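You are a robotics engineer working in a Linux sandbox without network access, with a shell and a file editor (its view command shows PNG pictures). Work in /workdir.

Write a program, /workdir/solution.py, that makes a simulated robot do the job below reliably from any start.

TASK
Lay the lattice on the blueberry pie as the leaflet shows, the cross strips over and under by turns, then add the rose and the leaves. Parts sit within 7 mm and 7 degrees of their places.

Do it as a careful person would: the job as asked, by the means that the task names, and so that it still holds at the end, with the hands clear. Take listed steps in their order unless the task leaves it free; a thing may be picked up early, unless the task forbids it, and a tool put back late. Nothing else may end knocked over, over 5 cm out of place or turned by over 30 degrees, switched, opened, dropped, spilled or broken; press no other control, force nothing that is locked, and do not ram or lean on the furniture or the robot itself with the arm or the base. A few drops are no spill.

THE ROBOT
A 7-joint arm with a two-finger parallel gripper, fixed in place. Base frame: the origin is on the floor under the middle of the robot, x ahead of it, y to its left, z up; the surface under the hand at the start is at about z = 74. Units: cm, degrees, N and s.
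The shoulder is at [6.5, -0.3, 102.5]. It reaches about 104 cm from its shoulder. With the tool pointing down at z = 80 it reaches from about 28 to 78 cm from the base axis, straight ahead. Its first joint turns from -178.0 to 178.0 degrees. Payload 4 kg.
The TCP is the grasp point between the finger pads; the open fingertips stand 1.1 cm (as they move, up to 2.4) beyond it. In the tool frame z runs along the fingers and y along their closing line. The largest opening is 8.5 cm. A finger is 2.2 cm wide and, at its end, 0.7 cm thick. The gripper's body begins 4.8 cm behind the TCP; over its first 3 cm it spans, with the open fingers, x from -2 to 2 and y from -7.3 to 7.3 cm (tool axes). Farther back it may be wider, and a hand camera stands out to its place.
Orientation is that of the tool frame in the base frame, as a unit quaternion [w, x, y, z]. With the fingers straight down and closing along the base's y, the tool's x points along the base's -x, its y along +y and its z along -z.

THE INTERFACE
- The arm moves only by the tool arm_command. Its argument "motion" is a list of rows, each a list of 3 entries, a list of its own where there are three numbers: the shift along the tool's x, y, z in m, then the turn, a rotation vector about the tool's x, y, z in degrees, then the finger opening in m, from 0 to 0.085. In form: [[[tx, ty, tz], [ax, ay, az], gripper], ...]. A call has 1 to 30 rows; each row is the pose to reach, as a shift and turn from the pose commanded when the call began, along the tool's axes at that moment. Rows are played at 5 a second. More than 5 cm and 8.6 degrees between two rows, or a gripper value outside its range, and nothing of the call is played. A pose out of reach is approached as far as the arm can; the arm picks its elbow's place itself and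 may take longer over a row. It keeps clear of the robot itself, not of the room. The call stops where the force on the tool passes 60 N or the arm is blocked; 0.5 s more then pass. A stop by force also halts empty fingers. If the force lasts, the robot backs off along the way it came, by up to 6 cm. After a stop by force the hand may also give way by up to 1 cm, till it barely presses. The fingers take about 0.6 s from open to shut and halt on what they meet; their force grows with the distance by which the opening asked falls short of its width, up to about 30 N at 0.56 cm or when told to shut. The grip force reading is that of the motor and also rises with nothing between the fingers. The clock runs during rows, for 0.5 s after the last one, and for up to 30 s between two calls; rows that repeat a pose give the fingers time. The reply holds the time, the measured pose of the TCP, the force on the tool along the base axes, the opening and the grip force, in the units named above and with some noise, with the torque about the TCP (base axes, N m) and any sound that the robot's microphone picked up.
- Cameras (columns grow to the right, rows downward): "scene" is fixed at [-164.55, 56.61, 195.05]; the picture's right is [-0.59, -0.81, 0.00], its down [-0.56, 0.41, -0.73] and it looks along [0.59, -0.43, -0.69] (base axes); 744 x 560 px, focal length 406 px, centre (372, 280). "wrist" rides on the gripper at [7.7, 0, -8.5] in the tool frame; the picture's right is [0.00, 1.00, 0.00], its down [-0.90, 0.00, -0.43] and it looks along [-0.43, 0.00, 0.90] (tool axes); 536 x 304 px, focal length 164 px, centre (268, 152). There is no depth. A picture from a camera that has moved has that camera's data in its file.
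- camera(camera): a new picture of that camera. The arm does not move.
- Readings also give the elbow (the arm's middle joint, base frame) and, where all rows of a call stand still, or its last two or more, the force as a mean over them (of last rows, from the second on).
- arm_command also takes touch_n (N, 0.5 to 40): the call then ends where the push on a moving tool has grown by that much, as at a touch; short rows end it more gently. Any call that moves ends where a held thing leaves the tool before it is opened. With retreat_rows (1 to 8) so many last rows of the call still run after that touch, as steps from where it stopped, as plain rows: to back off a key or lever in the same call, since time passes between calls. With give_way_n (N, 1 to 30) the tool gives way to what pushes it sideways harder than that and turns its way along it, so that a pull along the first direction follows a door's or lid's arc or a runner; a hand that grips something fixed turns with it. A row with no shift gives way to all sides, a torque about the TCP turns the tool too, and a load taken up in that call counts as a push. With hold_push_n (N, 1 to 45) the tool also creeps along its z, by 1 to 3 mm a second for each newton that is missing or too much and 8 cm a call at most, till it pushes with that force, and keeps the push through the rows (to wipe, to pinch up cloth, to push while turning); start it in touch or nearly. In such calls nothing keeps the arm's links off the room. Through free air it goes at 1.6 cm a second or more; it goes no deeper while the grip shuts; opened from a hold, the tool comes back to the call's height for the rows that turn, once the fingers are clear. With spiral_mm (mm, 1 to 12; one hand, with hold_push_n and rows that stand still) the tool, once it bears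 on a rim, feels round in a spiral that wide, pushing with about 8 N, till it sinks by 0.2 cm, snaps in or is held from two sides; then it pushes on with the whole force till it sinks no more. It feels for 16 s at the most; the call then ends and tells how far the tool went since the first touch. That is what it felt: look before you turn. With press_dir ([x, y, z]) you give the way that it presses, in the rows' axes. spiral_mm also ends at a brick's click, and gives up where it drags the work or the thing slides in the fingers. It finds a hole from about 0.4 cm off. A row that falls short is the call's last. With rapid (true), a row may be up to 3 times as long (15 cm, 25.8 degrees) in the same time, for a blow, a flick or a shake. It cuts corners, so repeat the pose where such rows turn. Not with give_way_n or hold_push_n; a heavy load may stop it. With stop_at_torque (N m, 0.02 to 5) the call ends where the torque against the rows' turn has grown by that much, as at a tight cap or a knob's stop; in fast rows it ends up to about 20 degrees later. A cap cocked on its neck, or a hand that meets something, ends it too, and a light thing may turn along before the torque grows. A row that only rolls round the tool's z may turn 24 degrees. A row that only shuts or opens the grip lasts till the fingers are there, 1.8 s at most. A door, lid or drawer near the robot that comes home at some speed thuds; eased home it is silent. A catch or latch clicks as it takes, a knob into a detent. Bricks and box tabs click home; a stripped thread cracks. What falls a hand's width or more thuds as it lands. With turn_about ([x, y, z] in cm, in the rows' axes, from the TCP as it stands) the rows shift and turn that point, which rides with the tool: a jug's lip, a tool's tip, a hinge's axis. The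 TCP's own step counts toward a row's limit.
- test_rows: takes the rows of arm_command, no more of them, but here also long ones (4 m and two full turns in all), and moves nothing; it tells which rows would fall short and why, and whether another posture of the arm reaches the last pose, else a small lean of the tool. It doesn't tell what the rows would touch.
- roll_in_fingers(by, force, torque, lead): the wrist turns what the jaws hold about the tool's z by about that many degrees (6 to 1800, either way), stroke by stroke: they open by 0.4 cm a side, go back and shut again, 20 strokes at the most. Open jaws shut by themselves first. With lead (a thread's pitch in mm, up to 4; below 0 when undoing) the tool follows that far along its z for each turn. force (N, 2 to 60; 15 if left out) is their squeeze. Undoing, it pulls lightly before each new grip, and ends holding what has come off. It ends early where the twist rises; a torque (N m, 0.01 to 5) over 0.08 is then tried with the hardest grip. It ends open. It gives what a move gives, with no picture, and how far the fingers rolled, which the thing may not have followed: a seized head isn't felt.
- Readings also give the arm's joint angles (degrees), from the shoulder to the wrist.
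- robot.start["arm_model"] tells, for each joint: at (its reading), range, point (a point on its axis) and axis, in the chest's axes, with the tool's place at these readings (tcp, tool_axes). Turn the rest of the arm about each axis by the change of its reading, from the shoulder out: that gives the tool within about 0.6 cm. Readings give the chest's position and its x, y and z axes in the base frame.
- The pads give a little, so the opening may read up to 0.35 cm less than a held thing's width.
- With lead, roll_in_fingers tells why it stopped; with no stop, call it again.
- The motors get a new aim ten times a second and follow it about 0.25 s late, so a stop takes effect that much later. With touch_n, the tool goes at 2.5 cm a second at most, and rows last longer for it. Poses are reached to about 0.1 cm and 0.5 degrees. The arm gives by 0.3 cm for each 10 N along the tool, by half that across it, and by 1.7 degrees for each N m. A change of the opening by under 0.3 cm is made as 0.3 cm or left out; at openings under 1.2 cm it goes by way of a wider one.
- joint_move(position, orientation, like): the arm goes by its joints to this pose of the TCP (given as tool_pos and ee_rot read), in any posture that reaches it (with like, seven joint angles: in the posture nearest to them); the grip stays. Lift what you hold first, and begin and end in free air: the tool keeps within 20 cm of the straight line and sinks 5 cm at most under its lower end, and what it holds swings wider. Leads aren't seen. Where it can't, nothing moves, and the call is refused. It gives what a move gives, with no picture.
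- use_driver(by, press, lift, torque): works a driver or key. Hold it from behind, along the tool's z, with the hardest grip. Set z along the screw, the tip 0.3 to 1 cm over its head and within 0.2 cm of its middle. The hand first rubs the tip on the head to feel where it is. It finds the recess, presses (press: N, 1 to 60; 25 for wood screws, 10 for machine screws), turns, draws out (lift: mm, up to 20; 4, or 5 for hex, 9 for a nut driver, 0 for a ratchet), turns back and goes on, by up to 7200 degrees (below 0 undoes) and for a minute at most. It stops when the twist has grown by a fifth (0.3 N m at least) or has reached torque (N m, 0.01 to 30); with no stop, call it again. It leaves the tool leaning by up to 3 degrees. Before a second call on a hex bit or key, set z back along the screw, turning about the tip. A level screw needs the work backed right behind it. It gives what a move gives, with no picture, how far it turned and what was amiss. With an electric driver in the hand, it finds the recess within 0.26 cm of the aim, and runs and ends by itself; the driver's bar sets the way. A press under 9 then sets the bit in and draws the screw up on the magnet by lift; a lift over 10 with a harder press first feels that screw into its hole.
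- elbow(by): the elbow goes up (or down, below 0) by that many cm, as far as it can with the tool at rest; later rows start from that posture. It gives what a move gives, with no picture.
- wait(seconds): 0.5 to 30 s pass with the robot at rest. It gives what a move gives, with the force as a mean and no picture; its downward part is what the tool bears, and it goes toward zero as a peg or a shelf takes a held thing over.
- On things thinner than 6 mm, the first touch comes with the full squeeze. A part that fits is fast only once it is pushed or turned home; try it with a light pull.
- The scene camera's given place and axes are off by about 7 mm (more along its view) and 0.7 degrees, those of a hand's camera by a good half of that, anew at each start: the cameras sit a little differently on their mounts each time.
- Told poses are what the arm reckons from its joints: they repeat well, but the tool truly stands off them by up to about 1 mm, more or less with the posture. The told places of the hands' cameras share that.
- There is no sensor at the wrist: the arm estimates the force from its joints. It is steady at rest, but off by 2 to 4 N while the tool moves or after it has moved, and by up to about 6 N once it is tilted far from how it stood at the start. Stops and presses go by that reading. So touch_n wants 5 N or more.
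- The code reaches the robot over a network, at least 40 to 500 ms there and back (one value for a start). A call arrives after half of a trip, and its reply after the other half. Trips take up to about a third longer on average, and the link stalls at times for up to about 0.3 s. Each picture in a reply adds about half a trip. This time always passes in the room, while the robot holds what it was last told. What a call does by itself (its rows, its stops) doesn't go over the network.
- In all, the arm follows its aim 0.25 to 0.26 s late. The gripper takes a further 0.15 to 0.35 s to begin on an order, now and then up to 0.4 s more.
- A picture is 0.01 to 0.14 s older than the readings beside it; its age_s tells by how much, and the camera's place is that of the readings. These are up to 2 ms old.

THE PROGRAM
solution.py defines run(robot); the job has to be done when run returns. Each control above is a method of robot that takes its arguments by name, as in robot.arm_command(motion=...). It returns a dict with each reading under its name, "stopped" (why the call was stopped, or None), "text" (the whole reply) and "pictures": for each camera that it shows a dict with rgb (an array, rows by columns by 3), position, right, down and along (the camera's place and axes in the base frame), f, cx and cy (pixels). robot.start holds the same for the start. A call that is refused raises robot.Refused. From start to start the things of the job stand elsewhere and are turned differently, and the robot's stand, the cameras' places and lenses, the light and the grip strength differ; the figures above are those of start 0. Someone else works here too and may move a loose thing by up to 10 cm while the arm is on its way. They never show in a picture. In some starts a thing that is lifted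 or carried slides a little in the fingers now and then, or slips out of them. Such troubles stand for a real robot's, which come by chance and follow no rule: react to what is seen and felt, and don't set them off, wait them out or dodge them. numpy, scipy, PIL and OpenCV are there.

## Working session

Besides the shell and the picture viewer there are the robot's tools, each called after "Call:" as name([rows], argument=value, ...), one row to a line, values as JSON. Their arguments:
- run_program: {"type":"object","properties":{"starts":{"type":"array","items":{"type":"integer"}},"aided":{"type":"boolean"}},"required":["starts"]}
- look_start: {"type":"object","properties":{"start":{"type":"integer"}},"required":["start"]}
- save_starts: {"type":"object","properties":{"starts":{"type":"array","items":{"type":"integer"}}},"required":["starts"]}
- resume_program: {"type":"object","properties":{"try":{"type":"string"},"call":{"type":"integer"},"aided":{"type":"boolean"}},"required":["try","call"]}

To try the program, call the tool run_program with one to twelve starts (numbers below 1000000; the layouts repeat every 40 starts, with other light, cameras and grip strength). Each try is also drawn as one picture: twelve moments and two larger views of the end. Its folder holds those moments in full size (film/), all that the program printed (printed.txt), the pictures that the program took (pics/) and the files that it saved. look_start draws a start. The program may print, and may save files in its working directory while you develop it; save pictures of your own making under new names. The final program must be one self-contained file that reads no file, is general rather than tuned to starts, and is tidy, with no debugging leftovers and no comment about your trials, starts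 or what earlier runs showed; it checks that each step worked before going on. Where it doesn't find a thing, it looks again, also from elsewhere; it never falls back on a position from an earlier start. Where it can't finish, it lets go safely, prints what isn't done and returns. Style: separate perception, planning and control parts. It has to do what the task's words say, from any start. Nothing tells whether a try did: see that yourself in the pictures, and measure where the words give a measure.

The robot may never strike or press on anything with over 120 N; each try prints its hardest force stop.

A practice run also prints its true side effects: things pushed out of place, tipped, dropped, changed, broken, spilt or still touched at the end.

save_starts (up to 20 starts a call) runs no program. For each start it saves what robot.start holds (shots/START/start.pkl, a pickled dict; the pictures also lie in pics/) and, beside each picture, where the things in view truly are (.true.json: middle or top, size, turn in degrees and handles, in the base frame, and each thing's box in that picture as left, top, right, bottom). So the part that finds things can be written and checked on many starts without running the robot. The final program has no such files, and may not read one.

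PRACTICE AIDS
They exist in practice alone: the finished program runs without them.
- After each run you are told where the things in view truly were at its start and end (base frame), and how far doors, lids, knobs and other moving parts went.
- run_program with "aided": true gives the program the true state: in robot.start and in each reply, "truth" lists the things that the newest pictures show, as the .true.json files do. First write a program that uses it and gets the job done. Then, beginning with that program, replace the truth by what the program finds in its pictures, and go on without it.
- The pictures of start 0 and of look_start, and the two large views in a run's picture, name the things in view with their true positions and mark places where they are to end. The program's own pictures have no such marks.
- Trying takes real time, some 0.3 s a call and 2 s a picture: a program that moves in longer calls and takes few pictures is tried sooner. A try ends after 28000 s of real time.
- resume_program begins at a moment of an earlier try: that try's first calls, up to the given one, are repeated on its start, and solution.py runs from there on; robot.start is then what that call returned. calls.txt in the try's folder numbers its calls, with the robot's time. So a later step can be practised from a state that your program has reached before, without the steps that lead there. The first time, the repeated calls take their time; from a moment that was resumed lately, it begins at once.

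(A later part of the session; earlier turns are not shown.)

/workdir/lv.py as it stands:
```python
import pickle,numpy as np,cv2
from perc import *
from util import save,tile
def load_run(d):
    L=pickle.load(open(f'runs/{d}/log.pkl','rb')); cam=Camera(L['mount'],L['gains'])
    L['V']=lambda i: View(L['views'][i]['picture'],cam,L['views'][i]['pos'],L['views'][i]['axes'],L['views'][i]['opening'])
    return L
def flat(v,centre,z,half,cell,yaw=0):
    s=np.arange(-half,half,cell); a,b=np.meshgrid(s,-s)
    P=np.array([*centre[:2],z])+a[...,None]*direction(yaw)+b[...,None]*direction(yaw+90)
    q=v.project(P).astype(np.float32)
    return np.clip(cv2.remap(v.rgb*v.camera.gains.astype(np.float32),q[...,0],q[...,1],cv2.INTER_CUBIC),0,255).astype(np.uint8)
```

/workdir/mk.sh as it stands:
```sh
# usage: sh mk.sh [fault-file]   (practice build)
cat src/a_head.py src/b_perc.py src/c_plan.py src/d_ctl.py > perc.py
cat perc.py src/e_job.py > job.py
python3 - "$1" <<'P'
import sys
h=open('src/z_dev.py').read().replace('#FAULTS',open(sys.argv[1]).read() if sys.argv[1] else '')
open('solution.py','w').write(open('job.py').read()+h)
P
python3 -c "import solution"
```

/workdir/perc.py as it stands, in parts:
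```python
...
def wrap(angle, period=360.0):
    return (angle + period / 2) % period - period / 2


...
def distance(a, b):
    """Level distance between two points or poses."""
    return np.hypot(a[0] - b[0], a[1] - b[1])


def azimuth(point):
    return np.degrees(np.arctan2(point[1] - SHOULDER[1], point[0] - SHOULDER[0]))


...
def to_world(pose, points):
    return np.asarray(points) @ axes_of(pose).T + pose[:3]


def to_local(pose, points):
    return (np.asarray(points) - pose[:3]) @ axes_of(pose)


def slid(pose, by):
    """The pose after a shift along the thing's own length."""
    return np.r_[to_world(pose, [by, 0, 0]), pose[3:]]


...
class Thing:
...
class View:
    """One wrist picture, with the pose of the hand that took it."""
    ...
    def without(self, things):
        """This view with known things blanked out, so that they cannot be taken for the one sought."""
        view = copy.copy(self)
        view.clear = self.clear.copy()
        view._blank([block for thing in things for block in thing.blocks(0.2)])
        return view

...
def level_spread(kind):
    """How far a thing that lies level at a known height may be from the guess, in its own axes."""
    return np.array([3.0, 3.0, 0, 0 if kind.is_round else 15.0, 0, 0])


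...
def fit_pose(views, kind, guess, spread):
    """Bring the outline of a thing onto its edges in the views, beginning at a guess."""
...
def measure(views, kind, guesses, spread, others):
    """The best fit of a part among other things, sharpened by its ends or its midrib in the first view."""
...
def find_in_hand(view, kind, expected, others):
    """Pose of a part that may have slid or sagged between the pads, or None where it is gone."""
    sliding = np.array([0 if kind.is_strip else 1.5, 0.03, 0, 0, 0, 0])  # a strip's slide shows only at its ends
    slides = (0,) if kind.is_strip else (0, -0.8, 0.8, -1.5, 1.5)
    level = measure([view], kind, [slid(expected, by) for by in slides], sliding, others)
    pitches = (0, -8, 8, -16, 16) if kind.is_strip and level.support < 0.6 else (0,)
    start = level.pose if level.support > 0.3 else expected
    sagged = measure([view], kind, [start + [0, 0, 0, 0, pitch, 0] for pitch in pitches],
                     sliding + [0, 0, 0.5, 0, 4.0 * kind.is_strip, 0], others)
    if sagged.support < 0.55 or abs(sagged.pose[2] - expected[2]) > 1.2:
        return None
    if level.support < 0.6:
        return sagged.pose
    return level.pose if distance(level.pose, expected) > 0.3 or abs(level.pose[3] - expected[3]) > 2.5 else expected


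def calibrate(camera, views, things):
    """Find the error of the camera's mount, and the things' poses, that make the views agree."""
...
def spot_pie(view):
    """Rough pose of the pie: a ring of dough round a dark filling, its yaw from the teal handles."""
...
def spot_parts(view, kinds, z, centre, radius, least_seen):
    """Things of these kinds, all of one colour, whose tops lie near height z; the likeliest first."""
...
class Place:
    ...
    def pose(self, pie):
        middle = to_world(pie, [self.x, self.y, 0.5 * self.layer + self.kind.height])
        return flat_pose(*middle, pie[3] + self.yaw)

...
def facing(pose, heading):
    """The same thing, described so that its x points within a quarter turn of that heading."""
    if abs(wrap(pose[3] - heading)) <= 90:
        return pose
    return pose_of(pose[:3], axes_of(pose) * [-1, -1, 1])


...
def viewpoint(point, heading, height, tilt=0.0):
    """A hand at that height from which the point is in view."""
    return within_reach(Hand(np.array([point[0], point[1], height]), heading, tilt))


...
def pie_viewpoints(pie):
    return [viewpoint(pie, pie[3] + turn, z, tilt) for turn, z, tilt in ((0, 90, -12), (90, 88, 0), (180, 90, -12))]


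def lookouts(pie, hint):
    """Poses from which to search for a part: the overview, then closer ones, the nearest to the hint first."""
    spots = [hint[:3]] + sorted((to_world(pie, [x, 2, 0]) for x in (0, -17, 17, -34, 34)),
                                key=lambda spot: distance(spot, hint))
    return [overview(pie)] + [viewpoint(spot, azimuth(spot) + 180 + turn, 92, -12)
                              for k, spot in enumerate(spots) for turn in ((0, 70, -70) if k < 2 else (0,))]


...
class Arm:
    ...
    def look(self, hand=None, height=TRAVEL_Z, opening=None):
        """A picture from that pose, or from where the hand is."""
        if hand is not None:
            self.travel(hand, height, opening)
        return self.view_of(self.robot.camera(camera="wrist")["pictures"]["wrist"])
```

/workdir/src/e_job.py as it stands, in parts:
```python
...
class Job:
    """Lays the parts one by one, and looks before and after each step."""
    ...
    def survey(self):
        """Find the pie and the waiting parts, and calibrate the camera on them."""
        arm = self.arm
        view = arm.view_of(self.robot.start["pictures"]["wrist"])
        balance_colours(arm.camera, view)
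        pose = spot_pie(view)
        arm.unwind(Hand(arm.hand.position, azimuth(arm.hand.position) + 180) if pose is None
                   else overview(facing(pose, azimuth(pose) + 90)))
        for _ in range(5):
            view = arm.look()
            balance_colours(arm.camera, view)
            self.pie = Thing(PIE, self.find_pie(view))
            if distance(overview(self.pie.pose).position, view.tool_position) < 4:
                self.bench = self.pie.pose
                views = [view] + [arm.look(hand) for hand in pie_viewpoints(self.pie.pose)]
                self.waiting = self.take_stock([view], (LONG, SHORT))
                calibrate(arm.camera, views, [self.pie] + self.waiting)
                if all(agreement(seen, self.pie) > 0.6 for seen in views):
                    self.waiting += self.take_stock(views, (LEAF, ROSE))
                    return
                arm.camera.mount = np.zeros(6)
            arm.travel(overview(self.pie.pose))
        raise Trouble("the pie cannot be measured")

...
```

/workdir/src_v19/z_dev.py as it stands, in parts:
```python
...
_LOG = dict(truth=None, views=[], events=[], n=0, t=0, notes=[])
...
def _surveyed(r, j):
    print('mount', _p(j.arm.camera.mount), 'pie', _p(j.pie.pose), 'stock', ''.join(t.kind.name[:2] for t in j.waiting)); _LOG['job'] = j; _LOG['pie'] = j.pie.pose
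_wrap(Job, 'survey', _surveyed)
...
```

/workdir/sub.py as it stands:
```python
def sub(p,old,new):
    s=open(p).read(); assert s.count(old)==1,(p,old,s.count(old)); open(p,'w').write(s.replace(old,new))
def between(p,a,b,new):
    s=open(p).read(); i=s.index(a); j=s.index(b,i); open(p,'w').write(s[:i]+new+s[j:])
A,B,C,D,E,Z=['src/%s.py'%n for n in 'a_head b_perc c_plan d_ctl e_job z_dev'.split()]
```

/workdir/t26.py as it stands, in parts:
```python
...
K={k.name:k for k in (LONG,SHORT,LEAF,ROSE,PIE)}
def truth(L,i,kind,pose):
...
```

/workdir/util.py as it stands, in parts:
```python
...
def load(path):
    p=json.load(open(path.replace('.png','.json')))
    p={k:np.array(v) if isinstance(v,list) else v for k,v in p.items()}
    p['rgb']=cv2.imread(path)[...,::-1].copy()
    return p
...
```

```bash
cd /workdir && cut -c1-150 runs/025_start29/log.txt | grep -v 'spot #' | grep -v grasp | head -90; grep mount runs/025_start20/log.txt; grep -h mount runs/01[26]_*/log.txt | cut -c1-48
```

```text
mount [-0.17 -0.02 0.34 -0.30 0.66 -1.04] pie [41.65 16.64 78.80 91.19 0.00 0.00] stock loloshloshlololoshshlelelelelerole
== bottom strip long strip 0.0 0 call 8 t 20.4
   locate #5 [34.22 36.27 75.50 1.05 0.00 0.00] sup 1.00/190 true -0.03 -0.17 0.00 -1.1 t0
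   hand #6 same | exp true 0.01 0.16 0.01 -0.1 t0 f0.0
   hand #7 same | exp true 0.12 0.11 0.00 -0.1 t0 f0.8
   locate #8 [41.55 16.62 79.30 182.13 0.00 0.00] sup 1.00/149 true 0.06 0.12 0.00 -1.1 t0
   DONE true 0.16 0.14 0.00 -0.2 t0
== bottom strip short strip -8.8 0 call 22 t 49.2
   locate #9 [35.38 -19.05 75.50 175.35 0.00 0.00] sup 1.00/146 true 0.18 0.06 0.00 -1.3 t0
   hand #10 same | exp true 0.12 -0.01 0.02 -0.3 t0 f1.1
   hand #11 same | exp true 0.07 0.09 -0.00 -0.4 t0 f1.1
   locate #12 [41.86 7.89 79.30 181.82 0.00 0.00] sup 1.00/79 true 0.06 0.09 0.00 -0.8 t0
   DONE true 0.04 0.04 0.00 -0.2 t0
== bottom strip short strip 8.8 0 call 36 t 66.9
   locate #13 [34.22 51.29 75.50 0.96 0.00 0.00] sup 1.00/146 true -0.03 -0.19 0.00 -1.0 t0
   hand #14 same | exp true -0.03 0.15 0.01 0.0 t0 f0.1
   hand #15 same | exp true 0.01 0.16 -0.00 -0.1 t0 f0.4
   locate #16 [41.51 25.46 79.30 182.27 0.00 0.00] sup 0.99/77 true 0.01 0.16 0.00 -1.3 t0
   DONE true -0.03 0.14 0.00 -0.2 t0
== cross strip long strip 0 0.0 call 50 t 84.4
   locate #17 [36.89 -4.08 75.50 175.34 0.00 0.00] sup 0.99/190 true 0.08 0.13 0.00 -1.3 t0
   hand #18 SLID [-2.73 0.21 -0.61 0.00 -9.47 0.00] | exp true 0.12 0.04 -0.06 -0.3 t0 f0.8
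   hand #19 same | exp true -2.49 -0.08 0.97 0.6 t9 f0.7
   locate #20 [41.59 18.98 79.80 92.69 0.00 0.00] sup 1.00/85 true 0.22 -0.02 0.00 -1.7 t0
   EXAMINE [41.59 18.98 79.80 92.69 0.00 0.00]
   examine #21,22 [41.60 19.43 79.76 92.63 0.33 4.45] sup 1.00/166 true -0.23 0.02 0.03 -1.6 t0
   hand #23 same | exp true 0.10 -0.10 0.08 -0.2 t0 f0.9
   locate #24 [41.67 16.66 79.80 92.25 0.00 0.00] sup 1.00/85 true -0.16 0.08 0.00 -1.2 t0
   DONE true -0.14 0.06 0.00 -0.2 t0
== cross strip long strip 0 -4.4 call 78 t 117.8
   locate #25 [34.20 41.31 75.50 1.00 0.00 0.00] sup 1.00/190 true -0.01 -0.21 0.00 -1.0 t0
   hand #26 same | exp true 0.01 0.10 -0.06 0.0 t0 f0.7
   hand #27 same | exp true 0.12 -0.11 0.01 -0.2 t0 f0.9
   locate #28 [45.98 16.78 79.80 92.14 0.00 0.00] sup 1.00/93 true -0.18 0.09 0.00 -1.1 t0
   DONE true -0.13 0.16 0.00 -0.2 t0
== cross strip long strip 0 4.4 call 92 t 136.6
   locate #29 [36.44 -9.12 75.50 175.33 0.00 0.00] sup 1.00/190 true 0.13 0.09 0.00 -1.3 t0
   hand #30 SLID [0.01 0.14 0.58 0.00 -10.58 0.00] | exp true 0.16 0.08 -0.02 -0.2 t0 f0.7
   hand #31 same | exp true 0.09 0.10 -0.60 -0.4 t11 f0.2
   locate #32 [37.36 16.72 79.80 92.54 0.00 0.00] sup 1.00/91 true -0.11 0.06 0.00 -1.5 t0
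   DONE true 0.05 -0.05 0.00 -0.2 t0
== cross strip short strip 0 -8.8 call 106 t 156.4
   locate #33 [34.25 56.32 75.50 0.96 0.00 0.00] sup 0.99/146 true 0.04 -0.22 0.00 -1.0 t0
   hand #34 same | exp true 0.05 0.10 0.02 0.0 t0 f0.2
   hand #35 same | exp true 0.03 -0.09 0.01 0.0 t0 f0.7
   locate #36 [50.37 16.84 79.80 92.06 0.00 0.00] sup 0.98/60 true -0.14 0.07 0.00 -1.1 t0
   DONE true -0.12 0.15 0.00 -0.2 t0
== cross strip short strip 0 8.8 call 120 t 175.2
   locate #37 [34.87 -24.06 75.50 175.34 0.00 0.00] sup 1.00/146 true 0.16 0.06 0.00 -1.3 t0
   hand #38 same | exp true 0.10 0.04 -0.02 -0.3 t0 f0.6
   PIE MOVED [41.54 16.91 78.80 91.05 0.00 0.00]
   hand #40 same | exp true 0.11 -0.01 -0.00 -0.4 t0 f0.3
   locate #41 [32.76 16.75 79.80 91.78 0.00 0.00] sup 1.00/59 true -0.15 0.07 0.00 -1.8 t0
   DONE true -0.15 0.04 0.00 -1.1 t0
== top strip long strip -4.4 0 call 136 t 195.8
   locate #42 [35.91 -14.09 75.50 175.34 0.00 0.00] sup 1.00/190 true 0.21 0.03 0.00 -1.3 t0
   hand #43 SLID [0.01 0.14 0.66 0.00 -9.88 0.00] | exp true 0.10 0.10 -0.05 -0.3 t0 f0.8
   PIE MOVED [41.57 16.59 78.80 91.11 0.00 0.00]
   hand #45 same | exp true -0.06 0.31 -0.69 0.1 t10 f1.1
   locate #46 [41.98 12.02 80.30 182.51 0.00 0.00] sup 0.98/60 true 0.19 0.21 0.00 -1.5 t0
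   DONE true -0.13 0.39 0.00 -0.1 t0
== top strip long strip 4.4 0 call 152 t 214.8
   locate #47 [34.18 46.33 75.50 0.99 0.00 0.00] sup 1.00/190 true 0.01 -0.23 0.00 -1.0 t0
   hand #48 same | exp true -0.05 0.12 0.01 0.0 t0 f0.7
   hand #49 SLID [-0.00 0.08 -0.16 0.00 5.94 0.00] | exp true -0.01 0.15 0.05 0.0 t0 f0.8
   locate #50 [41.63 20.97 80.30 182.22 0.00 0.00] sup 0.98/61 true 0.13 0.16 0.00 -1.2 t0
   DONE true -0.01 0.19 0.00 -0.1 t0
== rose rose 0 0 call 166 t 232.0
   locate #51 [25.37 7.52 75.40 0.00 0.00 0.00] sup 1.00/45 true -0.17 -0.22 0.00 0.0 t0
   hand #52 same | exp true 0.22 0.02 0.04 0.0 t0 f0.1
   hand #53 same | exp true 0.19 0.08 -0.04 0.0 t0 f0.1
   locate #54 [41.49 16.61 81.20 91.11 0.00 0.00] sup 1.00/45 true ?
   DONE true ?
== leaf leaf -4.4 0.0 call 180 t 248.2
   locate #55 [51.09 53.50 75.50 90.56 0.00 0.00] sup 1.00/56 true -0.10 -0.01 0.00 -0.6 t0
   hand #56 same | exp true 0.03 -0.03 0.05 -0.6 t0 f0.3
   hand #57 same | exp true 0.11 -0.10 0.05 -1.2 t0 f0.1
   locate #58 [41.55 12.16 80.80 272.11 0.00 0.00] sup 1.00/56 true 0.06 -0.05 0.00 -2.1 t0
   DONE true 0.09 -0.16 0.00 -1.1 t0
== leaf leaf 4.4 0.0 call 194 t 265.8
   locate #59 [51.06 46.08 75.50 90.18 0.00 0.00] sup 1.00/56 true -0.08 0.07 0.00 -0.2 t0
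   hand #60 same | exp true 0.06 -0.01 -0.02 -0.2 t0 f0.4
   hand #61 same | exp true 0.12 0.01 0.07 -0.8 t0 f0.5
   locate #62 [41.49 20.97 80.80 92.21 0.00 0.00] sup 1.00/54 true -0.07 -0.01 0.00 -2.2 t0
   DONE true -0.09 -0.01 0.00 -1.1 t0
== leaf leaf -4.4 -6.6 call 208 t 282.8
   locate #63 [51.03 38.69 75.50 91.07 0.00 0.00] sup 1.00/56 true -0.09 0.03 0.00 -1.1 t0
   hand #64 same | exp true 0.03 0.04 -0.00 -1.1 t0 f0.0
   hand #65 same | exp true -0.07 0.17 0.08 -1.2 t0 f0.7
   locate #66 [48.32 12.37 80.80 -31.74 0.00 0.00] sup 1.00/56 true -0.02 -0.21 0.00 -3.3 t0
mount [0.82 -0.07 0.25 0.14 -0.02 -0.05] pie [46.48 6.46 78.80 89.72 0.00 0.00] stock lololoshshloshloloshlelelelelelero
mount [ 0.36  0.18 -0.3   0.06  0.17 -0.09] pie 
mount [-0.03  0.12 -0.64 -0.62 -0.07  0.5 ] pie 
mount [-0.4   0.63 -0.79 -0.01  0.59 -0.27] pie 
mount [-0.07  0.15 -0.22  0.12  0.14 -0.41] pie 
mount [ 0.29 -0.33 -0.44  0.23 -0.21  0.44] pie 
mount [ 0.11 -0.42  0.09 -0.18 -0.43  0.11] pie 
mount [ 0.23  0.14 -0.86 -0.14  0.33  0.2 ] pie 
mount [ 0.29 -0.16 -0.54 -0.08  0.43 -0.59] pie 
mount [-0.14 0.13 -0.28 0.22 -0.09 0.28] pie [46
mount [0.26 0.35 0.63 0.06 -0.04 -0.40] pie [46.
mount [0.01 0.34 -0.15 0.18 0.41 -0.10] pie [38.
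mount [0.39 0.38 -0.88 -0.04 -0.17 0.16] pie [51
mount [0.03 0.13 -0.77 -0.12 0.38 -0.23] pie [46
mount [-0.12 0.20 0.28 0.01 0.28 -0.23] pie [31.
mount [0.17 0.22 0.39 -0.28 -0.10 -0.06] pie [46
mount [0.18 0.41 0.45 0.03 0.16 0.11] pie [31.65
mount [-0.09 0.04 0.01 -0.70 0.10 -0.11] pie [51
mount [0.34 0.33 0.12 -0.36 0.01 0.06] pie [56.4
mount [0.01 0.01 -0.39 -0.01 -0.24 0.13] pie [46
mount [-0.14 0.27 -0.21 -0.09 0.12 -0.25] pie [3
```

```bash
cd /workdir && cat > t49.py <<'E'
from t26 import *
import os, job as J
from multiprocessing import Pool
class R: start={"ee_rot":[0,0,1,0],"tool_pos":[30,0,100],"gripper_width":8.5,"joint angles":[0]*7}
def one(d):
    L=pickle.load(open(d+'/log.pkl','rb'))
    if not L['views'][1]['truth']: return None
    loc=[e for e in L['events'] if e[0]=='locate']; first=loc[0][1][0]
    racks=[e for e in loc if e[3][2]<76 and 'strip' in e[2]]
    a=racks[0]; b=next(e for e in racks if distance(e[3],a[3])>30)
    res=[]
    for extra in ([],[a[1][0]],[a[1][0],b[1][0]]):
        j=J.Job(R); cam=j.arm.camera; cam.gains=L['gains']
        V=lambda i: J.View(L['views'][i]['picture'],cam,L['views'][i]['pos'],L['views'][i]['axes'],L['views'][i]['opening'])
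        views=[V(i) for i in range(first-4,first)]; p=J.spot_pie(views[0]); j.pie=J.Thing(J.PIE,facing(p,azimuth(p)+90)); j.bench=j.pie.pose
        st=J.spot_parts(views[0].without([j.pie]),(J.LONG,J.SHORT),75.5,j.pie.pose,55,.75)
        st=[J.fit_pose(views[:1],t.kind,t.pose,J.level_spread(t.kind)) for t in st]; st=[t for t in st if t.support>.75 and to_local(j.pie.pose,t.pose[:3])[1]>-17]
        J.calibrate(cam,views+[V(i) for i in extra],[j.pie]+st)
        T=[t for t in L['views'][first-4]['truth'] if 'strip' in t['name']]
        E=[]
        for s in st:
            t=min(T,key=lambda t:distance(t['centre'],s.pose)); E.append([distance(t['centre'],s.pose),wrap(s.pose[3]-t['yaw'],180)])
        E=np.array(E); 
        # close-view errors
        C=[]
        for e in loc[:20]:
            if 'strip' not in e[2]: continue
            k={'long strip':J.LONG,'short strip':J.SHORT}[e[2]]; tr=truth(L,e[1][0],K[e[2]],e[3])
            if not tr or e[3][2]>76: continue
            f=J.fit_pose([V(e[1][0])],k,e[3],J.level_spread(k)); C.append([distance(f.pose,tr[0]['centre']),wrap(f.pose[3]-tr[0]['yaw'],180)])
        C=np.array(C); res.append([np.median(C[:,0]),np.median(C[:,1]),np.median(E[:,0])])
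    return d[5:],np.array(res)
if __name__=='__main__':
    D=sorted(glob.glob('runs/025_*')+glob.glob('runs/012_*')+glob.glob('runs/016_*'))
    A=[]
    for r in Pool(2).imap(one,D):
        if r: print(r[0],' | '.join('pos %.2f yaw %5.2f far %.2f'%tuple(x) for x in r[1]),flush=True); A.append(r[1])
    print(np.sqrt(np.mean(np.array(A)**2,0)).round(2))
E
OMP_NUM_THREADS=1 OPENBLAS_NUM_THREADS=1 timeout 570 python3 t49.py
```

```text
multiprocessing.pool.RemoteTraceback: 
"""
Traceback (most recent call last):
  File "/workdir/t49.py", line 8, in one
    loc=[e for e in L['events'] if e[0]=='locate']; first=loc[0][1][0]
                                                          ~~~^^^
IndexError: list index out of range
"""

The above exception was the direct cause of the following exception:

Traceback (most recent call last):
  File "/workdir/t49.py", line 36, in <module>
    for r in Pool(2).imap(one,D):
             ~~~~~~~~~~~~^^^^^^^
IndexError: list index out of range
```

```bash
cd /workdir && python3 - <<'E'
import pickle,glob,collections
for d in sorted(glob.glob('runs/01[2-9]_*')+glob.glob('runs/02[025]_*')):
    try: L=pickle.load(open(d+'/log.pkl','rb'))
    except Exception: continue
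    print(d[5:],bool(L['views'][1]['truth']),dict(collections.Counter(e[0] for e in L['events'])).get('locate'),end=' | ')
E
sed -i "s/    if not L\['views'\]\[1\]\['truth'\]: return None/    if not L['views'][1]['truth'] or not any(e[0]=='locate' for e in L['events']): return None/; s/glob.glob('runs\/012_\*')+/glob.glob('runs\/02[02]_*')+/" t49.py
OMP_NUM_THREADS=1 OPENBLAS_NUM_THREADS=1 timeout 570 python3 t49.py
```

```text
012_start10 True None | 012_start11 True None | 012_start12 True None | 012_start13 True None | 012_start14 True None | 012_start15 True None | 012_start17 True None | 012_start9 True None | 013_start10 True None | 013_start11 True None | 013_start14 True None | 014_start1 True 34 | 014_start10 True 34 | 014_start14 True 34 | 014_start16 True 35 | 014_start6 True 35 | 015_start0 True 6 | 015_start18 True 7 | 015_start19 True 7 | 015_start3 True 22 | 015_start7 True 17 | 015_start9 True 4 | 016_start122 True 34 | 016_start163 True 34 | 016_start204 True 35 | 016_start245 True 34 | 016_start286 True 34 | 016_start327 True 35 | 016_start368 True 34 | 016_start40 True 35 | 016_start409 True 37 | 016_start450 True 34 | 016_start491 True 34 | 016_start81 True 34 | 017_start1000 False 34 | 017_start2001 False 34 | 017_start3002 False 34 | 017_start4003 False 34 | 017_start532 False 34 | 017_start573 False 35 | 017_start614 False 34 | 017_start655 False 34 | 017_start696 False 34 | 017_start737 False 34 | 017_start778 False 34 | 017_start819 False 34 | 018_start0 True 40 | 018_start16 True 21 | 018_start18 True 37 | 018_start19 True 18 | 018_start3 True 39 | 018_start6 True 36 | 018_start7 True 19 | 018_start9 True 38 | 019_start0 True 41 | 019_start16 True 44 | 019_start18 True 37 | 019_start19 True 18 | 019_start3 True 39 | 019_start6 True 36 | 019_start7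 True 2 | 019_start9 True 37 | 020_start41 True 36 | 020_start42 True 39 | 020_start44 True 38 | 020_start45 True 17 | 020_start48 True 38 | 020_start55 True 38 | 022_start42 True 38 | 022_start45 True 40 | 022_start51 True 42 | 022_start57 True 36 | 025_start20 True 34 | 025_start29 True 35 | 016_start122 pos 0.06 yaw -0.29 far 0.17 | pos 0.05 yaw  0.05 far 0.07 | pos 0.05 yaw -0.02 far 0.07
016_start163 pos 0.08 yaw  0.43 far 0.09 | pos 0.08 yaw  0.40 far 0.09 | pos 0.07 yaw  0.30 far 0.05
016_start204 pos 0.05 yaw  0.06 far 0.12 | pos 0.04 yaw -0.11 far 0.05 | pos 0.04 yaw -0.14 far 0.05
016_start245 pos 0.08 yaw  0.03 far 0.24 | pos 0.07 yaw  0.44 far 0.10 | pos 0.07 yaw  0.41 far 0.05
016_start286 pos 0.03 yaw  0.05 far 0.13 | pos 0.03 yaw -0.11 far 0.06 | pos 0.04 yaw -0.14 far 0.05
016_start327 pos 0.05 yaw  0.86 far 0.26 | pos 0.05 yaw  0.38 far 0.05 | pos 0.05 yaw  0.37 far 0.05
016_start368 pos 0.08 yaw -0.19 far 0.07 | pos 0.08 yaw -0.04 far 0.07 | pos 0.08 yaw -0.15 far 0.07
016_start40 pos 0.17 yaw  0.38 far 0.17 | pos 0.18 yaw  0.44 far 0.19 | pos 0.18 yaw  0.50 far 0.18
016_start409 pos 0.08 yaw -0.12 far 0.13 | pos 0.08 yaw -0.20 far 0.10 | pos 0.08 yaw -0.30 far 0.09
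016_start450 pos 0.06 yaw -0.10 far 0.09 | pos 0.06 yaw  0.05 far 0.06 | pos 0.06 yaw  0.03 far 0.06
016_start491 pos 0.07 yaw  0.10 far 0.15 | pos 0.08 yaw  0.29 far 0.08 | pos 0.08 yaw  0.38 far 0.08
016_start81 pos 0.09 yaw -1.02 far 0.36 | pos 0.09 yaw -0.42 far 0.09 | pos 0.08 yaw -0.43 far 0.11
020_start41 pos 0.05 yaw -0.54 far 0.13 | pos 0.04 yaw -0.26 far 0.10 | pos 0.04 yaw -0.37 far 0.06
020_start42 pos 0.05 yaw -0.35 far 0.23 | pos 0.05 yaw  0.06 far 0.05 | pos 0.05 yaw  0.04 far 0.05
020_start44 pos 0.08 yaw -0.07 far 0.09 | pos 0.08 yaw -0.13 far 0.09 | pos 0.08 yaw -0.17 far 0.07
020_start45 pos 0.05 yaw  0.44 far 0.05 | pos 0.04 yaw  0.53 far 0.07 | pos 0.04 yaw  0.47 far 0.06
020_start48 pos 0.05 yaw  0.22 far 0.24 | pos 0.06 yaw -0.03 far 0.15 | pos 0.07 yaw -0.15 far 0.07
020_start55 pos 0.06 yaw -0.14 far 0.10 | pos 0.07 yaw -0.21 far 0.09 | pos 0.07 yaw -0.27 far 0.08
022_start42 pos 0.05 yaw -0.45 far 0.27 | pos 0.05 yaw  0.05 far 0.05 | pos 0.05 yaw  0.03 far 0.05
022_start45 pos 0.04 yaw  0.53 far 0.06 | pos 0.03 yaw  0.54 far 0.07 | pos 0.04 yaw  0.44 far 0.05
022_start51 pos 0.10 yaw  0.41 far 0.13 | pos 0.11 yaw  0.09 far 0.14 | pos 0.11 yaw  0.18 far 0.12
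022_start57 pos 0.08 yaw  0.54 far 0.13 | pos 0.08 yaw  0.53 far 0.13 | pos 0.08 yaw  0.40 far 0.10
025_start20 pos 0.08 yaw  0.08 far 0.20 | pos 0.07 yaw  0.41 far 0.04 | pos 0.06 yaw  0.44 far 0.05
025_start29 pos 0.20 yaw  1.19 far 0.60 | pos 0.15 yaw  0.30 far 0.25 | pos 0.16 yaw  0.12 far 0.17
[[0.08 0.47 0.21]
 [0.08 0.31 0.11]
 [0.08 0.3  0.09]]
```

```bash
cd /workdir && python3 - <<'E'
from sub import *
sub(C,'''def lookouts(pie, hint):''','''def rack_viewpoints(pie):
    """Poses far apart, which show how the camera is turned about the tool's axis."""
    return [viewpoint(to_world(pie, [x, 2, 0]), pie[3] + 90, 89) for x in (22, -22)]


def lookouts(pie, hint):''')
sub(E,'''views = [view] + [arm.look(hand) for hand in pie_viewpoints(self.pie.pose)]''','''views = [view] + [arm.look(hand) for hand in rack_viewpoints(self.bench) + pie_viewpoints(self.bench)]''')
E
sh mk.sh; cat > t50.py <<'E'
from t26 import *
import os
from multiprocessing import Pool
def fih(view, kind, expected, others, yaw):
    sliding = np.array([0 if kind.is_strip else 1.5, 0.03, 0, yaw*kind.is_strip, 0, 0])
    slides = (0,) if kind.is_strip else (0, -0.8, 0.8, -1.5, 1.5)
    level = measure([view], kind, [slid(expected, by) for by in slides], sliding, others)
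    pitches = (0, -8, 8, -16, 16) if kind.is_strip and level.support < 0.6 else (0,)
    start = level.pose if level.support > 0.3 else expected
    sagged = measure([view], kind, [start + [0, 0, 0, 0, pitch, 0] for pitch in pitches],
                     sliding + [0, 0, 0.5, 0, 4.0 * kind.is_strip, 0], others)
    if sagged.support < 0.55 or abs(sagged.pose[2] - expected[2]) > 1.2: r=None
    elif level.support < 0.6: r=sagged.pose
    else: r=level.pose if distance(level.pose, expected) > 0.3 or abs(level.pose[3] - expected[3]) > 2.5 else expected
    return r,level.support
def one(d):
    L=load_run(d[5:]); out=[]
    for e in L['events']:
        if e[0]!='hand' or 'strip' not in e[2]: continue
        kind=K[e[2]]; v=L['V'](e[1][0]); ex=e[4][0]; O=[Thing(K[n],q) for n,q in e[5]]
        T=[t for t in L['views'][e[1][0]]['truth'] or [] if 'strip' in t['name']]
        t=min(T,key=lambda t:np.linalg.norm(np.array(t['centre'])-ex[:3])); c=np.array(t['centre'])+[0,0,.25]
        err=to_local(ex,c); row=[]
        for y in (0,.15,.4):
            r,s=fih(v,kind,ex,O,y); row.append(('lost' if r is None else 'same' if r is ex else 'slid %.1f z%.1f p%.0f'%(to_local(ex,r[:3])[0],r[2]-ex[2],r[4]-ex[4]),s))
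        out.append((d[5:],e[1][0],kind.name[0],err.round(1),t['tilt'],row))
    return out
if __name__=='__main__':
    D=sorted(glob.glob('runs/025_*')+glob.glob('runs/016_start[83]*')+glob.glob('runs/02[02]_*')+glob.glob('runs/019_*'))
    A=sum(Pool(2).map(one,D),[]); print(len(A))
    good=[a for a in A if np.linalg.norm(a[3])<.35 and a[4]<2]
    for k in range(3): print('level support pct 0,1,5,50',np.percentile([a[5][k][1] for a in good],[0,1,5,50]).round(2),sum(a[5][k][0]!='same' for a in good),len(good))
    for a in A:
        if len({r[0] for r in a[5]})>1: print(*a[:5],' | '.join('%s (%.2f)'%r for r in a[5]))
E
OMP_NUM_THREADS=1 OPENBLAS_NUM_THREADS=1 timeout 570 python3 t50.py
```

```text
500
level support pct 0,1,5,50 [0.41 0.55 0.85 1.  ] 5 427
level support pct 0,1,5,50 [0.45 0.84 0.92 1.  ] 1 427
level support pct 0,1,5,50 [0.45 0.84 0.93 1.  ] 1 427
019_start3 42 s [ 3.7  0.3 -3. ] 0 slid -0.0 z0.2 p33 (0.00) | slid -0.0 z0.8 p32 (0.00) | slid -0.0 z0.8 p29 (0.00)
020_start42 41 s [ 0.  0. -0.] 0 lost (0.41) | lost (0.45) | slid 0.5 z1.0 p13 (0.45)
025_start29 18 l [ 0.1  0.  -0. ] 0 slid 2.7 z-0.6 p-9 (0.51) | same (1.00) | same (1.00)
025_start29 30 l [0.2 0.1 0. ] 0 slid -0.0 z0.6 p-11 (0.53) | same (1.00) | same (1.00)
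025_start29 43 l [ 0.1  0.1 -0. ] 0 slid -0.0 z0.7 p-10 (0.50) | same (1.00) | same (1.00)
025_start29 49 l [-0.   0.1  0. ] 0 slid -0.0 z-0.2 p6 (0.50) | same (0.96) | same (1.00)
```

```bash
cd /workdir && python3 - <<'E'
from sub import *
sub(B,'''    sliding = np.array([0 if kind.is_strip else 1.5, 0.03, 0, 0, 0, 0])  # a strip's slide shows only at its ends
''','''    # A strip's slide shows only at its ends. The small spreads take up what is left of the camera's error.
    sliding = np.array([0, 0.03, 0, 0.15, 0, 0] if kind.is_strip else [1.5, 0.03, 0, 0, 0, 0])
''')
sub(Z,"""'stock', ''.join(t.kind.name[:2] for t in j.waiting));""","""'stock', ''.join(t.kind.name[:2] for t in j.waiting), 'views', len(_LOG['views']));""")
E
sh mk.sh
```

```text
(no output)
```

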